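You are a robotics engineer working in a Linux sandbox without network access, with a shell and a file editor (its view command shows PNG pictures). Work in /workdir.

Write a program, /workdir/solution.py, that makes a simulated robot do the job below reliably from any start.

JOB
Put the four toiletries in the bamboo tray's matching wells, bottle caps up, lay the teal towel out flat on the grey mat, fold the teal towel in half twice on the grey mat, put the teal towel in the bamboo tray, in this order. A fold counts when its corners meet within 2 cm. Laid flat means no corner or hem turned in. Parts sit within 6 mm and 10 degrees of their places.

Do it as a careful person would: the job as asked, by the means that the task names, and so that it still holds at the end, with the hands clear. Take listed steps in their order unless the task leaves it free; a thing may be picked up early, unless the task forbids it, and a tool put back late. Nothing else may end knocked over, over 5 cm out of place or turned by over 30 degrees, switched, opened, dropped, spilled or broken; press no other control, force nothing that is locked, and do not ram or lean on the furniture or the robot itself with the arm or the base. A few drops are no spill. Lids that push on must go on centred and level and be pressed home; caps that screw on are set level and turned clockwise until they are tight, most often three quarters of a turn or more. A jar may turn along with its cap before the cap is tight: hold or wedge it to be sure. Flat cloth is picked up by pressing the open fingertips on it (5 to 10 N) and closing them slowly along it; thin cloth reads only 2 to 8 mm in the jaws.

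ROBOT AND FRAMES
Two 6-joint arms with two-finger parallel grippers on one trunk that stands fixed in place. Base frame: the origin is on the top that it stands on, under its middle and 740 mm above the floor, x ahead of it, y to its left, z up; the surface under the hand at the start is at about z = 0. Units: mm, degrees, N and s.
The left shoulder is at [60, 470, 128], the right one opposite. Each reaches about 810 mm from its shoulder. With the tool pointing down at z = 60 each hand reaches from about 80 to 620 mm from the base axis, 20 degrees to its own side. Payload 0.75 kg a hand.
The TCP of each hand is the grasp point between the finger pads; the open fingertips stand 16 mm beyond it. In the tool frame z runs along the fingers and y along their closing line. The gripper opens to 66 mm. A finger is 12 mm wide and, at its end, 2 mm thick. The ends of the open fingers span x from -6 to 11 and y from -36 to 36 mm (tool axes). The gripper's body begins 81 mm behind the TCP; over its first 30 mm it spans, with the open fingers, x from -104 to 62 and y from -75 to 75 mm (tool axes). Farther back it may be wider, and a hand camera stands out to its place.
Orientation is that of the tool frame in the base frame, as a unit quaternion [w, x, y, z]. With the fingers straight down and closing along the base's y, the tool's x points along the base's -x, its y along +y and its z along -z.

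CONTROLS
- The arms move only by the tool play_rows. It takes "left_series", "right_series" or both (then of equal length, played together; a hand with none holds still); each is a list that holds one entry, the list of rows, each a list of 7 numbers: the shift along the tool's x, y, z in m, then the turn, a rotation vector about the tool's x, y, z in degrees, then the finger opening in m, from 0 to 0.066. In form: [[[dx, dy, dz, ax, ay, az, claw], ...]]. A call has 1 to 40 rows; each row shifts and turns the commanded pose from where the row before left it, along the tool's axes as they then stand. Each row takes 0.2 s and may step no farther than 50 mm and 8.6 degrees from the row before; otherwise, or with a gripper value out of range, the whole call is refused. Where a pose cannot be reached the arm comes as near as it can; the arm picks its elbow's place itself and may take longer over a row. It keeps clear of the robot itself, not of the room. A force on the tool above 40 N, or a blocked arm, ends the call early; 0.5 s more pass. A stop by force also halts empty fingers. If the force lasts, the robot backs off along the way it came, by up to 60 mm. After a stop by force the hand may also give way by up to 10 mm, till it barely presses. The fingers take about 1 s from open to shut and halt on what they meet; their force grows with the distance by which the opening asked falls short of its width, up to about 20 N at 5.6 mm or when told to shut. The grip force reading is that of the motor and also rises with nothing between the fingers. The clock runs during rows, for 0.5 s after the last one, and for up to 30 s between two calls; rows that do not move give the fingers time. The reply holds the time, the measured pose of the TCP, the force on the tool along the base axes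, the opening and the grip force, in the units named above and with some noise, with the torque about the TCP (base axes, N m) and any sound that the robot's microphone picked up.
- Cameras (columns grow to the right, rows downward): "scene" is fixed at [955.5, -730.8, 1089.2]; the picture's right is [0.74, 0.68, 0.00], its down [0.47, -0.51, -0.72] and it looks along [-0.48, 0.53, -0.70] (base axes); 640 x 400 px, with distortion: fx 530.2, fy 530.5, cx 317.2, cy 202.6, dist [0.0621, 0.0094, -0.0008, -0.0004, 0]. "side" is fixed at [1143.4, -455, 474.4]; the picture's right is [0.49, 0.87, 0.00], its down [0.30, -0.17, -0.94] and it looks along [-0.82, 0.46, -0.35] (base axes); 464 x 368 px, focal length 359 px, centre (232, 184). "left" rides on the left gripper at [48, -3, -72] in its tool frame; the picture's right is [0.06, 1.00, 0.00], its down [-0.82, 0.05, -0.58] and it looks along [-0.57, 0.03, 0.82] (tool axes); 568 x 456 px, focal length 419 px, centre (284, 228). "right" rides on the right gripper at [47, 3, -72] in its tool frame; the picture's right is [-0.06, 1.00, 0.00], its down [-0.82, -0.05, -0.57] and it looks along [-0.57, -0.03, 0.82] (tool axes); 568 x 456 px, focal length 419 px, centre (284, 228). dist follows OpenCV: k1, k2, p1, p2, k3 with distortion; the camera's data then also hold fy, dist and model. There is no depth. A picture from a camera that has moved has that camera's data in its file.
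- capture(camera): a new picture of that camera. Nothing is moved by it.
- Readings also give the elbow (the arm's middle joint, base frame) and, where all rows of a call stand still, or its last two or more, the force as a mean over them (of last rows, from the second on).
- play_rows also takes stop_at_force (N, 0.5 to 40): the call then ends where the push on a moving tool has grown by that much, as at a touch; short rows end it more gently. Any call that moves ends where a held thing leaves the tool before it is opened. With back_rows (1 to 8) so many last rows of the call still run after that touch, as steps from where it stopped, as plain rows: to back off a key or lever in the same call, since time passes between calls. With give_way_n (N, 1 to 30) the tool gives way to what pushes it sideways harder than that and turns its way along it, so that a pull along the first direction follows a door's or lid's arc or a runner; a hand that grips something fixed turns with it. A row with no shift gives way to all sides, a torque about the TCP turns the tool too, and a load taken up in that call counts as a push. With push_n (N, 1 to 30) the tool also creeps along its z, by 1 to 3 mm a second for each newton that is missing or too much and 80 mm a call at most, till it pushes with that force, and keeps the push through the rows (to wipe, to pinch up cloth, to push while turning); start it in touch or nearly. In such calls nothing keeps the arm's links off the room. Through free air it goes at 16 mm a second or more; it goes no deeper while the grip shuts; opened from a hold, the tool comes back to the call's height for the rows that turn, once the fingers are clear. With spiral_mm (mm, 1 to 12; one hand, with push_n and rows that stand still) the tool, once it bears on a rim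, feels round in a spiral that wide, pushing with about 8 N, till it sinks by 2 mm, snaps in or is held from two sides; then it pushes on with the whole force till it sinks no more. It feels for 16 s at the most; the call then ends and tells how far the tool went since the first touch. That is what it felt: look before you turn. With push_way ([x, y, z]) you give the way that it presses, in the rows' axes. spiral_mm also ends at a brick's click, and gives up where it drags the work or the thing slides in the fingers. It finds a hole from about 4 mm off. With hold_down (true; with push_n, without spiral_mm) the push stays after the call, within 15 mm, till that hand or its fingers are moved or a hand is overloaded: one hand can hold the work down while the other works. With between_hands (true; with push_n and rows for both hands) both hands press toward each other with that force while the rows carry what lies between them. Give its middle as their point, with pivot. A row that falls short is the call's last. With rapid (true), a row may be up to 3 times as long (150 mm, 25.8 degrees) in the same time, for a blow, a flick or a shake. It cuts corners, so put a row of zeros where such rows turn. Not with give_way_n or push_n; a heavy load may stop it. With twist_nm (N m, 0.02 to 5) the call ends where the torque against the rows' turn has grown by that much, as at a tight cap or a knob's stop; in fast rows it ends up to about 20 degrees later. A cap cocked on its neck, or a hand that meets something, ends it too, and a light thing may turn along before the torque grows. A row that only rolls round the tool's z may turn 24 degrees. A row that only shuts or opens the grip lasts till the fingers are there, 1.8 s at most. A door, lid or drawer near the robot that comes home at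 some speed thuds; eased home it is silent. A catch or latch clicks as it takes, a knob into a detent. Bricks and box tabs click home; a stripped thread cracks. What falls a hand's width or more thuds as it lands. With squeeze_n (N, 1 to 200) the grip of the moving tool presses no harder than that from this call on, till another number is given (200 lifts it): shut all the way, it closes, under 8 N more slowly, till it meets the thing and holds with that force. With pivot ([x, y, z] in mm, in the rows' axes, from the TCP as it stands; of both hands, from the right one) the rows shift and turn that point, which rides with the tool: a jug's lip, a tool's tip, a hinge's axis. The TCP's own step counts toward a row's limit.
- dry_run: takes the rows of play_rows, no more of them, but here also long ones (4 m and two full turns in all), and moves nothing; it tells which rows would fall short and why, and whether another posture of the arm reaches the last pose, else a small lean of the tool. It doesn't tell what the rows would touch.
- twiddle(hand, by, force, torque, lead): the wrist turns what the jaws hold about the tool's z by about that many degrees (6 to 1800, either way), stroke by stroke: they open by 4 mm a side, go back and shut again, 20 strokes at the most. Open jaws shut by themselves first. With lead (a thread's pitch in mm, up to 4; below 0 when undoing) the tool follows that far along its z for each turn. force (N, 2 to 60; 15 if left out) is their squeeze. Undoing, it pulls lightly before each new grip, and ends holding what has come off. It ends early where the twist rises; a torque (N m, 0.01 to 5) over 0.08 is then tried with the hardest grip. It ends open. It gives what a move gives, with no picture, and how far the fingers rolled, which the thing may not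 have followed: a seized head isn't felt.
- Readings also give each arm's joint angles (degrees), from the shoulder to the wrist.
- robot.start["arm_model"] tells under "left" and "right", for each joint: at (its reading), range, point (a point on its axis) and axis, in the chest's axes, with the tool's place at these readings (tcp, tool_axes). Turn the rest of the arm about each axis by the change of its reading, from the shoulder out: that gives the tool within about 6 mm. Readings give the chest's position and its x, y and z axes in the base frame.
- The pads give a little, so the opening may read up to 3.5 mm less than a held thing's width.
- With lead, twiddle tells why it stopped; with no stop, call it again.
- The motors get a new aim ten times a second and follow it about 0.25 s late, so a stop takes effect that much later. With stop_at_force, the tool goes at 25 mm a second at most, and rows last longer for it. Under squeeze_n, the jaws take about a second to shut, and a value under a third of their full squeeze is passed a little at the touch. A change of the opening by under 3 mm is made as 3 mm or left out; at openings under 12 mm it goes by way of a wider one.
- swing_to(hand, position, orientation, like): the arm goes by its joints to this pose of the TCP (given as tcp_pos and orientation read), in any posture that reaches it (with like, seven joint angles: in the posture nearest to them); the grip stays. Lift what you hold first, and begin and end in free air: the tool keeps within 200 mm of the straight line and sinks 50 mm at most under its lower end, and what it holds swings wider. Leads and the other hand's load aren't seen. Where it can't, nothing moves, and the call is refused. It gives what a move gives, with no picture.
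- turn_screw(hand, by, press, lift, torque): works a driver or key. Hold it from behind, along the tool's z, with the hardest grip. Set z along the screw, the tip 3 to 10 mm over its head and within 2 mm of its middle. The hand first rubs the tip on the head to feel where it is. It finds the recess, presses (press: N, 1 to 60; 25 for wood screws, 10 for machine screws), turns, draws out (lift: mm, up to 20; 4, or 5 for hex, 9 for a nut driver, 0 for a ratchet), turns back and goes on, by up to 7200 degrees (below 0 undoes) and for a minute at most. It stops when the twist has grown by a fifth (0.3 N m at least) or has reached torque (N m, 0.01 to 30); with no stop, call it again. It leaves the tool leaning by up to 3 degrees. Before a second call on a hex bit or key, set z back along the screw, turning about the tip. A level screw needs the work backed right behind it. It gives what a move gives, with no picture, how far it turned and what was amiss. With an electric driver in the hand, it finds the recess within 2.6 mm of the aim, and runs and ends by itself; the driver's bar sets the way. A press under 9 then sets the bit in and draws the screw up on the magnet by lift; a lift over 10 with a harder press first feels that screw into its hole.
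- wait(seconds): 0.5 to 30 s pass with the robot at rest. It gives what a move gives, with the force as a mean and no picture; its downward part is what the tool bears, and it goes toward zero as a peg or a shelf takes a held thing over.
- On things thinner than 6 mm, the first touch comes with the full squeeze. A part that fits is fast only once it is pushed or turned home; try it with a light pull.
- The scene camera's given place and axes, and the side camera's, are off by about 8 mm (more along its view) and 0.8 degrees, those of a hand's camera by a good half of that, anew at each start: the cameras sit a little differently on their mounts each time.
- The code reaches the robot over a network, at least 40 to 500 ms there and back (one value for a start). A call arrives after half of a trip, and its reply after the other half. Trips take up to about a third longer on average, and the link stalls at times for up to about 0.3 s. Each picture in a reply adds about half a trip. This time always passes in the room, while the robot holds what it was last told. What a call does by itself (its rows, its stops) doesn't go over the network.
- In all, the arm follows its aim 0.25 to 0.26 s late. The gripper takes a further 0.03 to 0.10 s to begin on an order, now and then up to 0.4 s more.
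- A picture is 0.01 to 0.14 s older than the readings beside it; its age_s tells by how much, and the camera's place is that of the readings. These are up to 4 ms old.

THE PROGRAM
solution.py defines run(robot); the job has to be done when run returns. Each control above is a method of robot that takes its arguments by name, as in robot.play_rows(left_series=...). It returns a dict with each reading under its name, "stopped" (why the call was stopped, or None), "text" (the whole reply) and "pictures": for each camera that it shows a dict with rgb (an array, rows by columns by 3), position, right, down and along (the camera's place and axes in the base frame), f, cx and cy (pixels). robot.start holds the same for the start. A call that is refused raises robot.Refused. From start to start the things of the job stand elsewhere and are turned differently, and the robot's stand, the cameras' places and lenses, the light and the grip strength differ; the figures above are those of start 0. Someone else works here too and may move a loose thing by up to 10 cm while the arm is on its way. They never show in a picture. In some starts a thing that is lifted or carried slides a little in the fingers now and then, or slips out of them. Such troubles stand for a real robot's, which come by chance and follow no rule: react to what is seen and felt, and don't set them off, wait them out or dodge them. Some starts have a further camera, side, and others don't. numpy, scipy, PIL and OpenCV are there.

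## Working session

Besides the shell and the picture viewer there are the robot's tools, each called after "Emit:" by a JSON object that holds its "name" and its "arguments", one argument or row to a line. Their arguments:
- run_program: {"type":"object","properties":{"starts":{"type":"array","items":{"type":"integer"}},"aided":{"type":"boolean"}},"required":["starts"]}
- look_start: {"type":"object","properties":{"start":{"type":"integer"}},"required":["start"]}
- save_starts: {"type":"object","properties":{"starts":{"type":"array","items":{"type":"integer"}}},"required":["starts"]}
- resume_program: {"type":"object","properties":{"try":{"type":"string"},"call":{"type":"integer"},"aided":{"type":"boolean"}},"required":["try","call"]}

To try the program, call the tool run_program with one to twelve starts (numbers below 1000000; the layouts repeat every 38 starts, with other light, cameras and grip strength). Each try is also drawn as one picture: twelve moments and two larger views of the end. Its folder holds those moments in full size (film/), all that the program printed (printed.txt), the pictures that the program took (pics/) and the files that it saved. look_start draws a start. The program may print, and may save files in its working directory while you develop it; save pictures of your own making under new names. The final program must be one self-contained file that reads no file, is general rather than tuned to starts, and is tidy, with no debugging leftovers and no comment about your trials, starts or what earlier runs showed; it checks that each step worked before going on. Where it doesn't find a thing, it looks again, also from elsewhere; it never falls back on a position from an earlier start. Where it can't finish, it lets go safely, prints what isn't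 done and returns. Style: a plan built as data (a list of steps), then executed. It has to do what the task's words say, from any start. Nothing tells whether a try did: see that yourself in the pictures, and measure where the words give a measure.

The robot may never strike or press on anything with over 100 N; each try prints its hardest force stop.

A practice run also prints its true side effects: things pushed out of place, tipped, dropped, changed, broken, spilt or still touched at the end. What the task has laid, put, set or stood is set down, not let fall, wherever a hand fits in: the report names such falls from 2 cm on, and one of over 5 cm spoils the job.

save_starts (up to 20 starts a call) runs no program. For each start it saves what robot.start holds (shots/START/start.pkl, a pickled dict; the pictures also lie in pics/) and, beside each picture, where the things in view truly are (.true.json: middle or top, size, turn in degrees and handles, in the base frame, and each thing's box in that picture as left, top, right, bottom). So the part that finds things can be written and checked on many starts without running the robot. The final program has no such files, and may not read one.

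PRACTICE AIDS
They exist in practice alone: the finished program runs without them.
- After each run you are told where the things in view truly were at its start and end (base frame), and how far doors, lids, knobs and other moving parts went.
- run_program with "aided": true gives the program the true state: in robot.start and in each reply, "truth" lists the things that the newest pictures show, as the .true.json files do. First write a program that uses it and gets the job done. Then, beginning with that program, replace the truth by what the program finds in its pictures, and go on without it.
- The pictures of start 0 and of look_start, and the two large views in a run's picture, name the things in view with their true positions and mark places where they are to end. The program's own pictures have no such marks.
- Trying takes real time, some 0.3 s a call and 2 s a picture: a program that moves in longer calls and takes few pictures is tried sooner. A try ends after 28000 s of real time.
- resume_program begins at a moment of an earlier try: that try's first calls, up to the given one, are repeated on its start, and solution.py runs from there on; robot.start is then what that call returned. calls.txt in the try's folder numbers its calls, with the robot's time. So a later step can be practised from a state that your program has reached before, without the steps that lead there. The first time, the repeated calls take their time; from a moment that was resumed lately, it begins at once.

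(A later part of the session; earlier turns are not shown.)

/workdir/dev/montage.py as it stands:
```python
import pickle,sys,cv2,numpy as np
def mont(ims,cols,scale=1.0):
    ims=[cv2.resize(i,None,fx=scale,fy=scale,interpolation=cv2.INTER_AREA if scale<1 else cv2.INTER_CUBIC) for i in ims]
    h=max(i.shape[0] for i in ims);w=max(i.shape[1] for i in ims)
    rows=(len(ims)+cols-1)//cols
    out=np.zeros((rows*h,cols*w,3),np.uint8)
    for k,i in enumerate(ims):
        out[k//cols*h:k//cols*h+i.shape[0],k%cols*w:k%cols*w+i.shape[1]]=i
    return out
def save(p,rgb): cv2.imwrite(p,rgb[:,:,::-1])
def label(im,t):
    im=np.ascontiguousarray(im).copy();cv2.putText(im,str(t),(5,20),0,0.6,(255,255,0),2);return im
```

View /workdir/view/a.png

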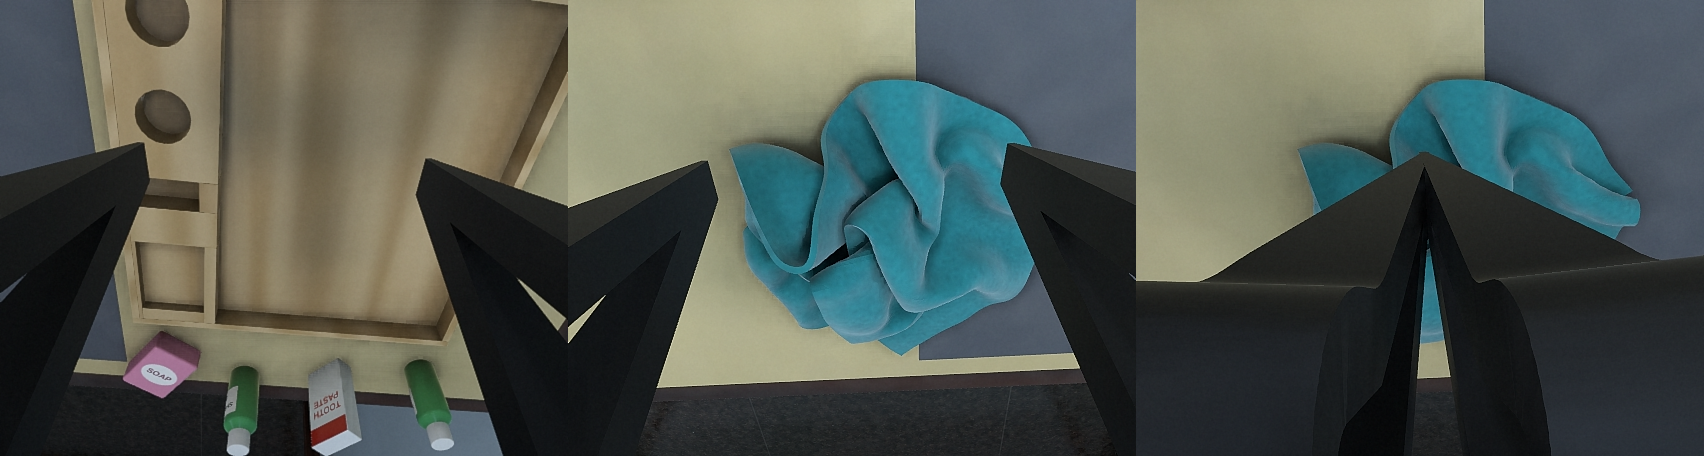

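View /workdir/runs/003_start0/film.png

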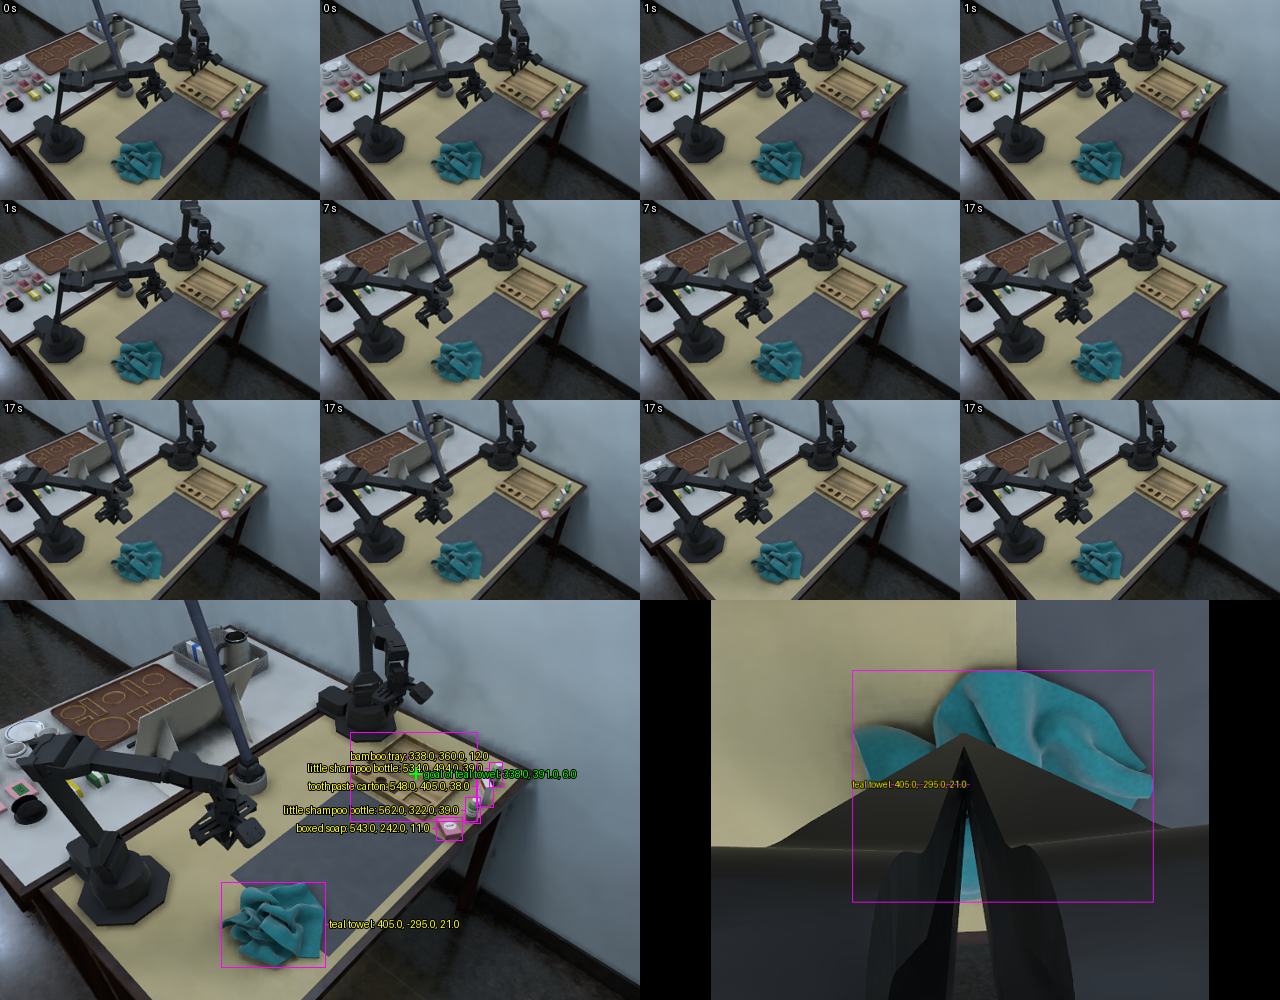

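```bash
cd /workdir; cat > dev/kin.py <<'E'
import numpy as np
from scipy.spatial.transform import Rotation as Ro
def rot(v): return Ro.from_rotvec(v).as_matrix()
def R_of(q): return Ro.from_quat([q[1],q[2],q[3],q[0]]).as_matrix()
def quat(R):
    q=Ro.from_matrix(R).as_quat(); return [float(q[3]),float(q[0]),float(q[1]),float(q[2])]
def pose(R,p):
    T=np.eye(4);T[:3,:3]=R;T[:3,3]=p;return T
class Chain:
    def __init__(s,start,hand):
        m=start['arm_model'][hand]; use=[0,1,3,4,5,6]
        s.at=np.radians(m['at'])[use]; s.range=np.radians(m['range'])[use]
        s.pt=np.array(m['point'])[use]+np.array([0,0,128.]); s.ax=np.array(m['axis'])[use]
        s.ax/=np.linalg.norm(s.ax,axis=1)[:,None]
        s.T0=pose(Ro.from_matrix(np.array(m['tool_axes']).T).as_matrix(),np.array(m['tcp'])+[0,0,128.])
    def fk(s,q):
        T=np.eye(4);pts=[];axs=[]
        for i in range(6):
            pts.append(T[:3,:3]@s.pt[i]+T[:3,3]);axs.append(T[:3,:3]@s.ax[i])
            R=rot(s.ax[i]*(q[i]-s.at[i])); T=T@pose(R,s.pt[i]-R@s.pt[i])
        return T@s.T0,np.array(pts),np.array(axs)
    def ik(s,T,q):
        q=np.array(q,float)
        for _ in range(60):
            F,p,a=s.fk(q)
            e=np.r_[T[:3,3]-F[:3,3],200*Ro.from_matrix(T[:3,:3]@F[:3,:3].T).as_rotvec()]
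            if np.linalg.norm(e)<0.05:break
            J=np.vstack([np.cross(a,F[:3,3]-p).T,200*a.T])
            d=np.linalg.solve(J.T@J+100*np.eye(6),J.T@e)
            q=np.clip(q+d*min(1,0.3/np.abs(d).max()),s.range[:,0],s.range[:,1])
        return q,np.linalg.norm(e)
DOWN=np.diag([-1.,1,-1])
def tool(yaw=0,lean=0,toward=None):
    """yaw about base z; then lean (deg) the fingers toward heading `toward`"""
    R=rot([0,0,np.radians(yaw)])@DOWN
    a=np.radians(yaw if toward is None else toward)
    return rot(np.radians(lean)*np.array([np.sin(a),-np.cos(a),0]))@R
def read(r,h): return pose(R_of(r[h+'_orientation']),r[h+'_tcp_pos'])
def joints(r,h): return np.radians(r[h+'_joint angles'])[[0,1,3,4,5,6]]
E
python3 -c "
import sys,pickle;sys.path.insert(0,'dev')
from kin import *
np.set_printoptions(precision=2,suppress=True,linewidth=150)
for s in (0,3,19):
  d=pickle.load(open(f'shots/{s}/start.pkl','rb'))
  for h in ('left','right'):
    c=Chain(d,h); T,p,a=c.fk(np.zeros(6)); print(h);print(T[:3]);print(np.c_[p,a])
    T=read(d,h); P=d['pictures'][h]; print('cam',T[:3,:3].T@(P['position']-T[:3,3]),T[:3,:3].T@P['along'],T[:3,:3].T@P['right'],P['f'],P['cx'],P['cy'],P['rgb'].shape,P.get('dist'))
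for s in range(38):
  d=pickle.load(open(f'shots/{s}/start.pkl','rb'))
  print(s,[(k,P['f'],P['rgb'].shape[1],P.get('dist',[0])[0]) for k,P in d['pictures'].items()])
"

```

```text
left
[[  1.     0.    -0.   119.47]
 [ -0.     1.     0.   469.97]
 [  0.    -0.     1.   927.69]]
[[ 60.   470.    80.     0.     0.    -1.  ]
 [ 60.   470.   128.     0.     1.     0.  ]
 [119.58 470.   428.05   0.     1.     0.  ]
 [119.64 469.99 627.99  -0.     0.    -1.  ]
 [119.66 469.99 727.97   0.     1.    -0.  ]
 [119.58 469.95 832.68  -0.     0.    -1.  ]]
cam [ 48.54  -3.77 -71.46] [-0.57  0.03  0.82] [ 0.06  1.   -0.  ] 418.7 284.0 228.0 (456, 568, 3) None
right
[[   1.     -0.     -0.    119.55]
 [   0.      1.     -0.   -469.99]
 [   0.      0.      1.    927.76]]
[[  60.   -470.     80.      0.      0.      1.  ]
 [  60.   -470.    128.     -0.      1.      0.  ]
 [ 119.6  -470.    428.02   -0.      1.     -0.  ]
 [ 119.6  -469.96  628.01    0.     -0.      1.  ]
 [ 119.61 -469.98  728.04   -0.      1.     -0.  ]
 [ 119.66 -470.01  832.75   -0.     -0.      1.  ]]
cam [ 47.68   3.34 -71.87] [-0.57 -0.03  0.82] [-0.06  1.    0.  ] 418.7 284.0 228.0 (456, 568, 3) None
left
[[  1.     0.    -0.   119.44]
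 [ -0.     1.     0.   470.04]
 [  0.    -0.     1.   927.67]]
[[ 60.   470.    80.     0.     0.    -1.  ]
 [ 60.   470.   128.     0.     1.     0.  ]
 [119.55 469.99 428.02   0.     1.     0.  ]
 [119.5  470.02 628.05   0.     0.    -1.  ]
 [119.55 469.98 727.95   0.     1.     0.  ]
 [119.5  470.03 832.66   0.    -0.    -1.  ]]
cam [ 46.26  -3.22 -71.57] [-0.57  0.04  0.82] [ 0.06  1.   -0.  ] 418.7 284.0 228.0 (456, 568, 3) None
right
[[   1.     -0.     -0.    119.5 ]
 [   0.      1.      0.   -469.93]
 [   0.     -0.      1.    927.84]]
[[  60.   -470.     80.      0.      0.      1.  ]
 [  60.   -470.    128.      0.      1.      0.  ]
 [ 119.56 -469.95  427.99    0.      1.     -0.  ]
 [ 119.51 -469.97  627.96    0.      0.      1.  ]
 [ 119.5  -470.    728.01    0.      1.     -0.  ]
 [ 119.56 -469.98  832.83    0.      0.      1.  ]]
cam [ 48.37   2.23 -72.25] [-0.57 -0.03  0.82] [-0.06  1.   -0.  ] 418.7 284.0 228.0 (456, 568, 3) None
left
[[  1.     0.    -0.   119.56]
 [ -0.     1.     0.   470.05]
 [  0.    -0.     1.   927.74]]
[[ 60.   470.    80.     0.     0.    -1.  ]
 [ 60.   470.   128.    -0.     1.     0.  ]
 [119.6  470.04 428.02  -0.     1.    -0.  ]
 [119.57 470.01 627.95   0.    -0.    -1.  ]
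 [119.59 470.01 728.02  -0.     1.    -0.  ]
 [119.61 469.98 832.73  -0.    -0.    -1.  ]]
cam [ 46.62  -3.13 -71.46] [-0.57  0.03  0.82] [0.06 1.   0.  ] 418.7 284.0 228.0 (456, 568, 3) None
right
[[   1.     -0.     -0.    119.56]
 [   0.      1.      0.   -469.99]
 [   0.     -0.      1.    927.75]]
[[  60.   -470.     80.      0.      0.      1.  ]
 [  60.   -470.    128.     -0.      1.      0.  ]
 [ 119.56 -469.98  428.04   -0.      1.     -0.  ]
 [ 119.57 -470.01  628.      0.      0.      1.  ]
 [ 119.59 -470.    728.02   -0.      1.     -0.  ]
 [ 119.64 -470.01  832.74    0.      0.      1.  ]]
cam [ 48.31   2.68 -71.86] [-0.57 -0.03  0.82] [-0.06  1.    0.  ] 418.7 284.0 228.0 (456, 568, 3) None
0 [('scene', 530.2, 640, np.float64(0.0621)), ('right', 418.7, 568, 0), ('left', 418.7, 568, 0), ('side', 359.4, 464, 0)]
1 [('scene', 476.0, 640, np.float64(0.0621)), ('right', 418.7, 568, 0), ('left', 418.7, 568, 0), ('side', 358.6, 464, 0)]
2 [('scene', 421.9, 640, np.float64(0.0621)), ('right', 418.7, 568, 0), ('left', 418.7, 568, 0), ('side', 348.7, 464, 0)]
3 [('scene', 436.3, 640, np.float64(0.0621)), ('right', 418.7, 568, 0), ('left', 418.7, 568, 0), ('side', 480.8, 464, 0)]
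4 [('scene', 484.3, 640, np.float64(0.0621)), ('right', 418.7, 568, 0), ('left', 418.7, 568, 0), ('side', 350.8, 464, 0)]
5 [('scene', 364.2, 640, np.float64(0.0621)), ('right', 418.7, 568, 0), ('left', 418.7, 568, 0), ('side', 354.6, 464, 0)]
6 [('scene', 530.2, 640, np.float64(0.0621)), ('right', 418.7, 568, 0), ('left', 418.7, 568, 0), ('side', 373.5, 464, 0)]
7 [('scene', 503.2, 640, np.float64(0.0621)), ('right', 418.7, 568, 0), ('left', 418.7, 568, 0), ('side', 505.5, 464, 0)]
8 [('scene', 495.8, 640, np.float64(0.0621)), ('right', 418.7, 568, 0), ('left', 418.7, 568, 0), ('side', 390.1, 464, 0)]
9 [('scene', 452.4, 640, np.float64(0.0621)), ('right', 418.7, 568, 0), ('left', 418.7, 568, 0), ('side', 355.4, 464, 0)]
10 [('scene', 469.4, 640, np.float64(0.0621)), ('right', 418.7, 568, 0), ('left', 418.7, 568, 0), ('side', 505.5, 464, 0)]
11 [('scene', 498.8, 640, np.float64(0.0621)), ('right', 418.7, 568, 0), ('left', 418.7, 568, 0), ('side', 357.2, 464, 0)]
12 [('scene', 352.9, 640, np.float64(0.0621)), ('right', 418.7, 568, 0), ('left', 418.7, 568, 0), ('side', 505.5, 464, 0)]
13 [('scene', 453.1, 640, np.float64(0.0621)), ('right', 418.7, 568, 0), ('left', 418.7, 568, 0), ('side', 487.8, 464, 0)]
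14 [('scene', 482.8, 640, np.float64(0.0621)), ('right', 418.7, 568, 0), ('left', 418.7, 568, 0), ('side', 425.9, 464, 0)]
15 [('scene', 451.6, 640, np.float64(0.0621)), ('right', 418.7, 568, 0), ('left', 418.7, 568, 0), ('side', 335.5, 464, 0)]
16 [('scene', 530.2, 640, np.float64(0.0621)), ('right', 418.7, 568, 0), ('left', 418.7, 568, 0), ('side', 505.5, 464, 0)]
17 [('scene', 496.0, 640, np.float64(0.0621)), ('right', 418.7, 568, 0), ('left', 418.7, 568, 0), ('side', 485.5, 464, 0)]
18 [('scene', 472.4, 640, np.float64(0.0621)), ('right', 418.7, 568, 0), ('left', 418.7, 568, 0), ('side', 505.5, 464, 0)]
19 [('scene', 370.8, 640, np.float64(0.0621)), ('right', 418.7, 568, 0), ('left', 418.7, 568, 0), ('side', 378.3, 464, 0)]
20 [('scene', 487.5, 640, np.float64(0.0621)), ('right', 418.7, 568, 0), ('left', 418.7, 568, 0), ('side', 365.2, 464, 0)]
21 [('scene', 530.2, 640, np.float64(0.0621)), ('right', 418.7, 568, 0), ('left', 418.7, 568, 0), ('side', 350.3, 464, 0)]
22 [('scene', 452.3, 640, np.float64(0.0621)), ('right', 418.7, 568, 0), ('left', 418.7, 568, 0), ('side', 496.3, 464, 0)]
23 [('scene', 338.7, 640, np.float64(0.0621)), ('right', 418.7, 568, 0), ('left', 418.7, 568, 0), ('side', 364.3, 464, 0)]
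24 [('scene', 471.0, 640, np.float64(0.0621)), ('right', 418.7, 568, 0), ('left', 418.7, 568, 0), ('side', 368.4, 464, 0)]
25 [('scene', 472.6, 640, np.float64(0.0621)), ('right', 418.7, 568, 0), ('left', 418.7, 568, 0), ('side', 353.7, 464, 0)]
26 [('scene', 463.8, 640, np.float64(0.0621)), ('right', 418.7, 568, 0), ('left', 418.7, 568, 0), ('side', 505.5, 464, 0)]
27 [('scene', 456.3, 640, np.float64(0.0621)), ('right', 418.7, 568, 0), ('left', 418.7, 568, 0), ('side', 482.6, 464, 0)]
28 [('scene', 484.8, 640, np.float64(0.0621)), ('right', 418.7, 568, 0), ('left', 418.7, 568, 0), ('side', 332.8, 464, 0)]
29 [('scene', 456.6, 640, np.float64(0.0621)), ('right', 418.7, 568, 0), ('left', 418.7, 568, 0), ('side', 331.4, 464, 0)]
30 [('scene', 471.5, 640, np.float64(0.0621)), ('right', 418.7, 568, 0), ('left', 418.7, 568, 0), ('side', 503.4, 464, 0)]
31 [('scene', 530.2, 640, np.float64(0.0621)), ('right', 418.7, 568, 0), ('left', 418.7, 568, 0), ('side', 345.9, 464, 0)]
32 [('scene', 489.3, 640, np.float64(0.0621)), ('right', 418.7, 568, 0), ('left', 418.7, 568, 0), ('side', 390.6, 464, 0)]
33 [('scene', 477.9, 640, np.float64(0.0621)), ('right', 418.7, 568, 0), ('left', 418.7, 568, 0), ('side', 505.5, 464, 0)]
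34 [('scene', 441.6, 640, np.float64(0.0621)), ('right', 418.7, 568, 0), ('left', 418.7, 568, 0), ('side', 419.5, 464, 0)]
35 [('scene', 482.1, 640, np.float64(0.0621)), ('right', 418.7, 568, 0), ('left', 418.7, 568, 0), ('side', 398.8, 464, 0)]
36 [('scene', 391.2, 640, np.float64(0.0621)), ('right', 418.7, 568, 0), ('left', 418.7, 568, 0), ('side', 342.0, 464, 0)]
37 [('scene', 475.8, 640, np.float64(0.0621)), ('right', 418.7, 568, 0), ('left', 418.7, 568, 0), ('side', 451.7, 464, 0)]
```

```bash
cd /workdir; cat > dev/mot.py <<'E'
import numpy as np,pickle,time
from kin import *
np.set_printoptions(precision=1,suppress=True,linewidth=170)
class Rig:
    def __init__(s,robot):
        s.robot=robot; s.r=robot.start; s.log=[]
        s.cmd={h:read(s.r,h) for h in ('left','right')}
        s.gap={h:s.r[h+'_finger_gap'] for h in ('left','right')}
    def swing(s,h,T):
        s.r=s.robot.swing_to(hand=h,position=[float(x) for x in T[:3,3]],orientation=quat(T[:3,:3])); s.cmd[h]=T.copy()
    def go(s,speed=200,turn=40,hold=0,gap=None,**kw):
        tg={h:kw.pop(h) for h in ('left','right') if h in kw}
        tg={h:(v if isinstance(v,list) else [v]) for h,v in tg.items()}
        paths={h:[s.cmd[h]] for h in tg}
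        for k in range(len(next(iter(tg.values())))):
            n=1
            for h in tg:
                A,B=paths[h][-1],tg[h][k]
                n=max(n,np.linalg.norm(B[:3,3]-A[:3,3])/(speed*.2),np.degrees(Ro.from_matrix(A[:3,:3].T@B[:3,:3]).magnitude())/(turn*.2))
            n=int(np.ceil(n-1e-6))
            for h in tg:
                A,B=paths[h][-1],tg[h][k]; w=Ro.from_matrix(A[:3,:3].T@B[:3,:3]).as_rotvec()
                paths[h]+=[pose(A[:3,:3]@rot(w*t),A[:3,3]*(1-t)+B[:3,3]*t) for t in np.arange(1,n+1)/n]
        rows={}
        for h,P in paths.items():
            P+= [P[-1]]*hold
            g0=s.gap[h]; g1=g0 if gap is None else (gap[h] if isinstance(gap,dict) else gap); s.gap[h]=g1
            rows[h]=[]
            for i,(A,B) in enumerate(zip(P,P[1:])):
                D=np.linalg.inv(A)@B
                rows[h].append([float(x) for x in np.r_[D[:3,3]/1000,np.degrees(Ro.from_matrix(D[:3,:3]).as_rotvec()),(g0+(g1-g0)*(i+1)/(len(P)-1))/1000]])
            s.cmd[h]=P[-1]
        n=len(next(iter(rows.values())))
        for i in range(0,n,40):
            s.r=s.robot.play_rows(**{h+'_series':[v[i:i+40]] for h,v in rows.items()},**kw)
            if s.r['stopped']:
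                print('STOP',s.r['stopped'])
                for h in tg: s.cmd[h]=read(s.r,h)
                break
        return s.r
    def err(s,h):
        T=read(s.r,h);C=s.cmd[h]
        return np.r_[T[:3,3]-C[:3,3],np.degrees(Ro.from_matrix(T[:3,:3]@C[:3,:3].T).as_rotvec())]
    def snap(s,cam,tag=''):
        r=s.robot.capture(camera=cam); p=dict(r['pictures'][cam]); p['cam']=cam;p['tag']=tag
        p['r']={k:v for k,v in s.r.items() if k not in('pictures','text','arm_model')}; p['truth']=r.get('truth'); p['cmd']=dict(s.cmd)
        s.log.append(p); return p
    def dump(s): pickle.dump(s.log,open('log.pkl','wb'))
E
cat > solution.py <<'E'
import sys; sys.path.insert(0,'/workdir/dev')
from mot import *
def run(robot):
    g=Rig(robot); t0=time.time()
    th={t['name']+('2' if 'centre' in t and 'tray' in t['name'] else ''):t for t in robot.start['truth']}
    m=np.array(th['grey mat']['top']); tr=np.array(th['bamboo tray2']['centre']); tr[2]=0
    g.swing('left',pose(tool(),[280,330,260])); g.swing('right',pose(tool(),[280,-330,260]))
    L=[(tr+[-100,-40,260],0,-20,0),(tr+[-60,-100,150],0,-30,0),(tr+[0,-100,130],0,0,0),(tr+[-60,-100,130],-40,0,0),(tr+[0,-100,130],-90,0,0),(tr+[0,-60,130],-140,0,0),
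       (tr+[0,-80,130],-60,0,0),(tr+[0,-60,130],45,0,0),(tr+[0,-60,130],90,0,0),(tr+[150,-60,150],0,-15,0),(tr+[150,-60,150],-90,0,0),(tr+[150,60,150],-140,0,0),(tr+[130,60,200],-60,-20,0),(tr+[-120,-20,140],0,20,0),
       (m+[0,170,140],0,20,-45),(m+[80,170,120],0,30,-45),(m+[-170,170,160],0,0,0),(m+[-50,230,300],0,-25,0)]
    Rr=[(m+[-120,-180,300],0,-25,0),(m+[-150,-200,140],0,-20,0),(m+[-170,-200,140],0,-20,45),(m+[60,-200,140],0,0,0),(m+[100,-180,120],0,25,0),(m+[100,-200,140],-45,0,0),(m+[100,-180,140],45,20,45),
        (m+[-100,-200,200],-90,0,0),(m+[-100,-200,200],-135,0,0),(m+[-100,-200,200],-60,-20,0),(m+[-100,-150,300],0,0,0),(m+[0,-150,330],0,-10,0),(m+[-100,-120,200],60,20,60),(m+[-50,-100,120],60,40,60),
        (m+[-120,-180,300],0,-25,0),(m+[-150,-200,140],0,-20,0),(m+[60,-200,140],0,0,0),(m+[-150,-250,300],0,-25,0)]
    for a,b in zip(L,Rr):
        g.go(left=pose(tool(*a[1:]),a[0]),right=pose(tool(*b[1:]),b[0]),hold=1,speed=240,turn=42)
        print(g.err('left'),g.err('right'),g.r['time_s'],round(time.time()-t0),[k for k in g.r if 'short' in k])
        g.snap('left');g.snap('right')
    g.snap('scene')
    g.dump()
E
```

```text
(no output)
```

Emit:
{"name": "run_program", "arguments": {
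  "starts": [0,4,7],
  "aided": true
}}

```text
start 0: the program ran to its end; ended at 58 s after 57 calls; force stops 0; side effects: none; picture: runs/004_start0/film.png
truly, at the start (base frame, mm): boxed soap middle [543.0, 242.0, 11.0], turned 55.0 degrees; toothpaste carton middle [548.0, 405.0, 38.0], turned -41.0 degrees; little shampoo bottle middle [562.0, 322.0, 39.0], turned 7.0 degrees; little shampoo bottle middle [534.0, 494.0, 39.0], turned 70.0 degrees; teal towel middle [405.0, -295.0, 21.0], its own corners [[426.0, -331.0, 3.0], [330.0, -385.0, 16.0], [382.0, -164.0, 3.0], [542.0, -282.0, 3.0]], 33% lying open; grey mat top [385.0, -30.0, 0.0], turned 90.0 degrees; bamboo tray top [338.0, 391.0, 6.0], turned 90.0 degrees; bamboo tray middle [338.0, 360.0, 12.0], turned 90.0 degrees
truly, at the end (base frame, mm): boxed soap middle [543.0, 242.0, 11.0], turned 55.0 degrees; toothpaste carton middle [548.0, 405.0, 38.0], turned -41.0 degrees; little shampoo bottle middle [562.0, 322.0, 39.0], turned 7.0 degrees; little shampoo bottle middle [534.0, 494.0, 39.0], turned 70.0 degrees; teal towel middle [405.0, -295.0, 21.0], its own corners [[426.0, -331.0, 3.0], [330.0, -385.0, 16.0], [382.0, -164.0, 3.0], [542.0, -282.0, 3.0]], 33% lying open; grey mat top [385.0, -30.0, 0.0], turned 90.0 degrees; bamboo tray top [338.0, 391.0, 6.0], turned 90.0 degrees; bamboo tray middle [338.0, 360.0, 12.0], turned 90.0 degrees
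[-1.4  1.5 -3.5  0.6  0.4 -0.1] [ 1.  -0.3 -5.9 -0.7  0.5  0. ] 4.5 4 []
[-3.6  3.4 -3.7  0.5  0.4  0.4] [-0.7 -0.5 -4.9 -1.1  1.  -0. ] 6.8 9 []
[ 0.4 -0.5 -7.7  0.9  1.5 -0.1] [-1.6 -2.8 -3.2 -0.5  0.6  0.1] 9.1 13 []
[-1.6  1.  -6.8  1.   1.   0.2] [-3.4 -3.3 -7.2 -0.9  0.9 -0.2] 11.7 17 []
[-3.8  3.2 -6.1  0.5  0.8 -0.1] [ -2.   -2.5 -17.1  -1.1   1.9  -0.2] 14.4 22 []
[-1.6  0.5 -7.6  0.7  1.   0.1] [-3.4 -1.1 -7.2 -0.5  0.6  0.5] 17.4 26 []
[-2.1  3.9 -5.4  0.4  0.7 -0.4] [ -0.6  -0.7 -15.9  -1.2   1.7   0.1] 21.1 31 []
[-0.4  0.3 -8.4  0.6  1.1 -0.3] [ 3.6 -0.4 -7.3 -0.7  0.2  0.1] 26.0 37 []
[-0.8  0.7 -8.3  0.7  1.2 -0.5] [ 1.6 -0.4 -7.8 -0.7  0.7  6.4] 28.6 41 []
[-2.5  0.5 -5.7  0.2  0.7  0.1] [-0.9 -2.5 -5.3 -0.5  0.5  5.9] 32.3 46 []
[ -0.2  -0.7 -14.8   0.7   1.7   0.2] [ -1.9   0.1 -12.4  -1.    1.6   5.7] 36.0 51 []
[  0.8  -0.3 -13.8   0.4   2.    0.5] [-22.1   7.2 -13.   -0.2  -1.4   6. ] 38.6 55 []
[-1.7  0.2 -6.   0.2  0.6 -0.3] [-19.   -3.7 -17.8  -0.9  -1.    5.6] 42.1 60 []
STOP stopped in row 10 (left hand): the arm was blocked (upper arm on something outside); the commanded pose is now the measured one
[0. 0. 0. 0. 0. 0.] [0. 0. 0. 0. 0. 0.] 45.6 65 []
[-3.4 -1.   1.5  0.1  0.  -0.3] [-1.1  0.6  1.2 -0.1 -0.4  0.4] 49.4 72 []
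[-2.1 -1.8  1.4  0.2  0.8 -0.3] [ 3.9  0.8 -0.7 -0.5  0.2 -0. ] 51.9 77 []
[ 3.1 -0.4 -4.4  0.8  0.1 -0.3] [-1.8 -0.4 -1.5 -0.1  0.7  0.1] 54.6 83 []
[-4.  -2.3 -4.4 -0.  -1.1 -0.1] [ 2.3  0.4 -2.4 -0.1 -0.2  0. ] 57.1 87 []

start 4: the program ran to its end; ended at 52 s after 57 calls; force stops 0; side effects: none; picture: runs/004_start4/film.png
truly, at the start (base frame, mm): boxed soap middle [573.0, 216.0, 11.0], turned -23.0 degrees; toothpaste carton middle [592.0, 471.0, 38.0], turned 156.0 degrees; little shampoo bottle middle [613.0, 358.0, 39.0], turned -162.0 degrees; little shampoo bottle middle [560.0, 286.0, 39.0], turned 9.0 degrees; teal towel middle [461.0, -357.0, 21.0], its own corners [[486.0, -393.0, 3.0], [401.0, -457.0, 14.0], [407.0, -224.0, 3.0], [603.0, -326.0, 3.0]], 32% lying open; grey mat top [435.0, -80.0, 0.0], turned 90.0 degrees; bamboo tray top [388.0, 341.0, 6.0], turned 90.0 degrees; bamboo tray middle [388.0, 310.0, 12.0], turned 90.0 degrees
truly, at the end (base frame, mm): boxed soap middle [573.0, 216.0, 11.0], turned -23.0 degrees; toothpaste carton middle [592.0, 471.0, 38.0], turned 156.0 degrees; little shampoo bottle middle [613.0, 358.0, 39.0], turned -162.0 degrees; little shampoo bottle middle [560.0, 286.0, 39.0], turned 9.0 degrees; teal towel middle [461.0, -357.0, 21.0], its own corners [[486.0, -393.0, 3.0], [401.0, -457.0, 14.0], [407.0, -224.0, 3.0], [603.0, -326.0, 3.0]], 32% lying open; grey mat top [435.0, -80.0, 0.0], turned 90.0 degrees; bamboo tray top [388.0, 341.0, 6.0], turned 90.0 degrees; bamboo tray middle [388.0, 310.0, 12.0], turned 90.0 degrees
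[-1.   2.2 -6.2  0.6  0.5  0.2] [-2.3  1.3 -5.6 -0.7  0.5  0.1] 4.2 4 []
[-1.9  4.8 -6.5  1.   1.   0.1] [-0.6 -0.4 -6.5 -0.8  1.5 -0.3] 6.3 9 []
[  0.5   0.5 -11.3   1.    1.7  -0. ] [ 0.9  0.7 -5.2 -0.3  0.5 -0.1] 8.3 13 []
[  0.3   0.7 -11.6   1.3   1.2   0.2] [-4.4 -2.  -6.5 -0.7  1.3 -0.1] 10.6 17 []
[-3.1  1.  -6.4  0.5  0.6  0.3] [ -0.7  -2.2 -15.8  -0.8   1.9  -0.2] 13.0 21 []
[  0.1   0.  -11.2   0.9   1.4   0.2] [-2.5 -2.  -7.9 -0.5  0.8  0.4] 15.7 27 []
[-2.   2.7 -5.5  0.6  0.8 -0.2] [ -1.   -0.1 -17.2  -0.8   1.9   0.3] 19.1 32 []
[ -0.7  -0.7 -11.    0.9   1.5  -0.3] [ 2.1 -0.1 -7.5 -0.6  0.4  0.2] 23.8 38 []
[ -1.3   0.4 -10.9   0.9   1.4  -0.3] [-0.3  0.4 -7.4 -0.5  0.8  0.5] 26.2 43 []
[-1.7 -3.3 -8.5  0.3 -1.1  4.1] [-1.4 -1.9 -5.9 -0.6  0.7 -0.3] 29.6 48 []
[ -7.    1.  -20.7   1.6   1.6   4.1] [  0.3  -0.9 -12.5  -1.1   1.7  -0.2] 33.1 52 []
[-13.7 -18.8 -16.3   1.3   1.5  12.5] [-24.2   0.8 -14.6  -0.6  -1.9   0. ] 35.1 56 []
[-14.9 -25.3  -7.2   0.8   0.2  11.9] [-17.7  -2.7 -19.9  -1.1  -1.5  -0.3] 38.4 61 []
[  7.4 -74.5  -7.1   0.8  -0.   11.9] [-16.7   0.4 -11.6  -0.1  -2.3   0.5] 41.5 66 []
[ 43.9 -33.2 -14.    1.5   0.3  12.4] [-23.3  -0.8 -18.1  -0.5  -2.    0.3] 45.0 72 []
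[ 42.9 -15.1 -14.5   1.7   0.8  12.3] [-15.2  -0.4 -17.6  -0.4  -1.6  -0.4] 47.0 77 []
[ 49.7 -69.4 -25.8   2.8   0.3  11.9] [-19.6  -1.7 -14.2  -0.2  -1.1  -0. ] 49.5 81 []
[-15.5 -89.8 -81.8   1.8 -13.1  12.3] [ 54.6  16.5 -71.4  -0.3 -10.3   0.1] 51.5 85 []

start 7: the program ran to its end; ended at 55 s after 57 calls; force stops 0; side effects: none; picture: runs/004_start7/film.png
truly, at the start (base frame, mm): boxed soap middle [515.0, 319.0, 11.0], turned -174.0 degrees; toothpaste carton middle [574.0, 289.0, 38.0], turned -91.0 degrees; little shampoo bottle middle [527.0, 391.0, 39.0], turned 71.0 degrees; little shampoo bottle middle [531.0, 471.0, 39.0], turned -24.0 degrees; teal towel middle [401.0, -281.0, 19.0], its own corners [[432.0, -308.0, 2.0], [349.0, -385.0, 14.0], [343.0, -155.0, 3.0], [539.0, -232.0, 3.0]], 34% lying open; grey mat top [385.0, 20.0, 0.0], turned 90.0 degrees; bamboo tray top [338.0, 441.0, 6.0], turned 90.0 degrees; bamboo tray middle [338.0, 410.0, 12.0], turned 90.0 degrees
truly, at the end (base frame, mm): boxed soap middle [515.0, 319.0, 11.0], turned -174.0 degrees; toothpaste carton middle [574.0, 289.0, 38.0], turned -91.0 degrees; little shampoo bottle middle [527.0, 391.0, 39.0], turned 71.0 degrees; little shampoo bottle middle [531.0, 471.0, 39.0], turned -24.0 degrees; teal towel middle [401.0, -281.0, 19.0], its own corners [[432.0, -308.0, 2.0], [349.0, -385.0, 14.0], [343.0, -155.0, 3.0], [539.0, -232.0, 3.0]], 34% lying open; grey mat top [385.0, 20.0, 0.0], turned 90.0 degrees; bamboo tray top [338.0, 441.0, 6.0], turned 90.0 degrees; bamboo tray middle [338.0, 410.0, 12.0], turned 90.0 degrees
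[ 0.3 -0.9 -0.5  0.3 -0.1 -0.1] [-1.2 -0.5 -6.2 -0.7  0.7  0. ] 4.8 6 []
[-0.8  2.6 -2.3  0.5  0.4 -0. ] [ 0.3 -0.6 -9.5 -1.3  1.2 -0.1] 7.0 10 []
[ 0.4  0.3 -7.   0.6  1.4 -0. ] [-1.5 -2.7 -5.  -0.3  0.3 -0. ] 9.1 14 []
[ 1.   0.  -4.5  0.6  0.6  0.3] [-4.2 -3.6 -6.5 -1.   1.1 -0.1] 11.5 17 []
[-4.5  0.7 -4.7  0.5  0.6  0.2] [ -2.1  -1.7 -17.4  -1.5   1.8  -0.1] 14.0 21 []
[-0.6 -0.3 -6.3  0.6  1.3  0.1] [-2.3 -1.2 -8.2 -0.6  0.7  0.4] 16.7 26 []
[-3.8  2.7 -5.1  0.5  0.8 -0.1] [ -1.7   0.3 -18.1  -1.3   1.5  -0.1] 20.3 31 []
[ 0.7 -0.5 -5.6  0.5  1.2 -0.1] [  2.7   0.1 -10.2  -0.8   0.6  -0. ] 25.1 37 []
[-1.5  0.2 -5.9  0.4  1.1 -7.8] [  0.6  -0.9 -10.1  -1.1   1.1  11.8] 27.2 41 []
[ -3.8 -18.9  -7.1   0.3   1.1  -7.2] [-1.  -2.1 -5.1 -0.6  0.5 11.3] 30.8 46 []
[ -1.7 -20.2 -14.2   0.6   1.9  -7.5] [ -8.2  -0.3 -15.7  -1.5   1.5  11.2] 34.3 51 []
[  8.7 -60.5 -13.3   0.4   1.9   9.4] [-52.4   9.6 -19.3   0.1  -3.8  11.3] 36.5 55 []
[  8.  -63.4  -5.6   0.3   0.9   9. ] [-47.3 -10.2 -30.6  -0.7  -3.5  11.3] 39.8 60 []
[  25.5 -102.6   -2.4    0.4    0.4    9.4] [-49.5   2.6 -19.6   0.4  -3.9  11.9] 43.0 65 []
[ 52.  -70.5  -8.3   1.    0.9   9.3] [-42.9 -13.5 -28.5   0.1  -3.9  12. ] 46.6 71 []
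[ 50.2 -58.1 -10.2   1.1   1.2   9.4] [-25.4 -18.3 -27.3  -0.2  -3.4  11.3] 48.8 75 []
[ 56.6 -98.  -17.2   2.2   0.8   8.9] [-35.   22.8 -15.6  -0.2  -3.1  11.6] 51.5 80 []
[ 34.3 -89.5 -24.4   0.9  -2.2   9.2] [-24.8 -15.7 -31.8  -0.   -3.8  11.6] 54.1 85 []
```

```bash
cd /workdir; ls runs; cat runs/*start4/printed.txt
```

```text
003_start0
004_start0
004_start4
004_start7
[-1.   2.2 -6.2  0.6  0.5  0.2] [-2.3  1.3 -5.6 -0.7  0.5  0.1] 4.2 4 []
[-1.9  4.8 -6.5  1.   1.   0.1] [-0.6 -0.4 -6.5 -0.8  1.5 -0.3] 6.3 9 []
[  0.5   0.5 -11.3   1.    1.7  -0. ] [ 0.9  0.7 -5.2 -0.3  0.5 -0.1] 8.3 13 []
[  0.3   0.7 -11.6   1.3   1.2   0.2] [-4.4 -2.  -6.5 -0.7  1.3 -0.1] 10.6 17 []
[-3.1  1.  -6.4  0.5  0.6  0.3] [ -0.7  -2.2 -15.8  -0.8   1.9  -0.2] 13.0 21 []
[  0.1   0.  -11.2   0.9   1.4   0.2] [-2.5 -2.  -7.9 -0.5  0.8  0.4] 15.7 27 []
[-2.   2.7 -5.5  0.6  0.8 -0.2] [ -1.   -0.1 -17.2  -0.8   1.9   0.3] 19.1 32 []
[ -0.7  -0.7 -11.    0.9   1.5  -0.3] [ 2.1 -0.1 -7.5 -0.6  0.4  0.2] 23.8 38 []
[ -1.3   0.4 -10.9   0.9   1.4  -0.3] [-0.3  0.4 -7.4 -0.5  0.8  0.5] 26.2 43 []
[-1.7 -3.3 -8.5  0.3 -1.1  4.1] [-1.4 -1.9 -5.9 -0.6  0.7 -0.3] 29.6 48 []
[ -7.    1.  -20.7   1.6   1.6   4.1] [  0.3  -0.9 -12.5  -1.1   1.7  -0.2] 33.1 52 []
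[-13.7 -18.8 -16.3   1.3   1.5  12.5] [-24.2   0.8 -14.6  -0.6  -1.9   0. ] 35.1 56 []
[-14.9 -25.3  -7.2   0.8   0.2  11.9] [-17.7  -2.7 -19.9  -1.1  -1.5  -0.3] 38.4 61 []
[  7.4 -74.5  -7.1   0.8  -0.   11.9] [-16.7   0.4 -11.6  -0.1  -2.3   0.5] 41.5 66 []
[ 43.9 -33.2 -14.    1.5   0.3  12.4] [-23.3  -0.8 -18.1  -0.5  -2.    0.3] 45.0 72 []
[ 42.9 -15.1 -14.5   1.7   0.8  12.3] [-15.2  -0.4 -17.6  -0.4  -1.6  -0.4] 47.0 77 []
[ 49.7 -69.4 -25.8   2.8   0.3  11.9] [-19.6  -1.7 -14.2  -0.2  -1.1  -0. ] 49.5 81 []
[-15.5 -89.8 -81.8   1.8 -13.1  12.3] [ 54.6  16.5 -71.4  -0.3 -10.3   0.1] 51.5 85 []
```

```bash
cd /workdir; python3 -c "
import sys;sys.path.insert(0,'dev')
from montage import *
L=pickle.load(open('runs/004_start0/log.pkl','rb'))
save('view/a.png',mont([label(p['rgb'],i) for i,p in enumerate(L) if p['cam']=='left'],5,0.7))
save('view/b.png',mont([label(p['rgb'],i) for i,p in enumerate(L) if p['cam']=='right'],5,0.7))
for i,p in enumerate(L[:-1]): print(i,p['cam'],p['r'][p['cam']+'_joint angles'])
"
```

```text
0 left [31.5, -13.3, 0.0, 101.3, 10.6, 109.6, 33.4]
1 right [41.9, 7.4, 0.0, 71.7, 18.7, 119.5, 48.6]
2 left [33.3, 6.8, 0.0, 102.7, 16.0, 96.5, 32.0]
3 right [44.6, 1.0, 0.0, 109.6, 14.0, 85.5, 41.7]
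4 left [37.0, 2.6, 0.0, 107.4, 0.2, 71.6, 36.7]
5 right [54.6, 1.9, 0.0, 108.0, 3.5, 90.5, 53.9]
6 left [44.0, -6.2, 0.0, 117.7, 0.0, 70.0, 4.1]
7 right [32.0, 20.1, 0.0, 80.9, -0.3, 80.3, 32.2]
8 left [37.0, 1.1, 0.0, 109.0, 0.0, 70.9, -53.1]
9 right [37.2, 18.6, 0.0, 92.2, -18.6, 52.6, 46.4]
10 left [31.6, -2.1, 0.0, 113.2, -0.1, 70.1, -108.4]
11 right [29.6, 27.0, 0.0, 69.8, -0.2, 84.0, 74.1]
12 left [34.0, -1.0, 0.0, 111.4, 0.0, 70.4, -26.5]
13 right [29.4, 17.9, 0.0, 87.7, 6.1, 57.2, -18.2]
14 left [31.4, -1.8, 0.0, 113.0, 0.1, 70.1, 76.1]
15 right [46.5, -4.4, 0.0, 102.0, -0.3, 83.2, 136.4]
16 left [31.4, -1.9, 0.0, 113.0, 0.1, 70.2, 120.9]
17 right [46.6, -4.5, 0.0, 102.1, 0.0, 83.4, 175.1]
18 left [19.5, 32.0, 0.0, 60.7, 5.1, 102.3, 20.1]
19 right [40.0, 5.1, 0.0, 92.6, 11.2, 99.7, 94.2]
20 left [21.8, 22.7, 0.0, 76.4, -0.1, 82.8, -68.1]
21 right [52.2, 3.9, 0.0, 73.8, 0.5, 104.2, 46.5]
22 left [6.8, 17.1, 0.0, 84.8, -0.2, 80.1, -132.7]
23 right [42.1, 25.9, 0.0, 35.8, 6.1, 125.3, 39.3]
24 left [6.1, 24.7, 0.0, 64.2, 2.0, 111.6, -53.9]
25 right [55.9, -7.9, 0.0, 110.0, 2.3, 58.4, -10.8]
26 left [52.9, -35.6, 0.0, 141.1, -16.5, 64.5, 59.7]
27 right [48.6, -1.6, 0.0, 126.0, 33.3, 19.1, -46.4]
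28 left [46.0, 9.1, 0.0, 97.5, -0.4, 53.6, 45.8]
29 right [42.3, 6.9, 0.0, 70.7, 18.7, 120.0, 48.8]
30 left [37.9, 16.7, 0.0, 93.3, 6.2, 41.1, 34.0]
31 right [44.4, 0.9, 0.0, 108.7, 13.7, 85.7, 41.5]
32 left [64.6, 3.4, 0.0, 99.8, -0.2, 77.6, 64.2]
33 right [31.9, 20.0, 0.0, 79.8, 0.3, 80.8, 31.7]
34 left [37.7, 20.1, 0.0, 52.7, 17.7, 125.3, 45.6]
35 right [36.1, -6.2, 0.0, 87.3, 16.2, 118.4, 41.4]
```

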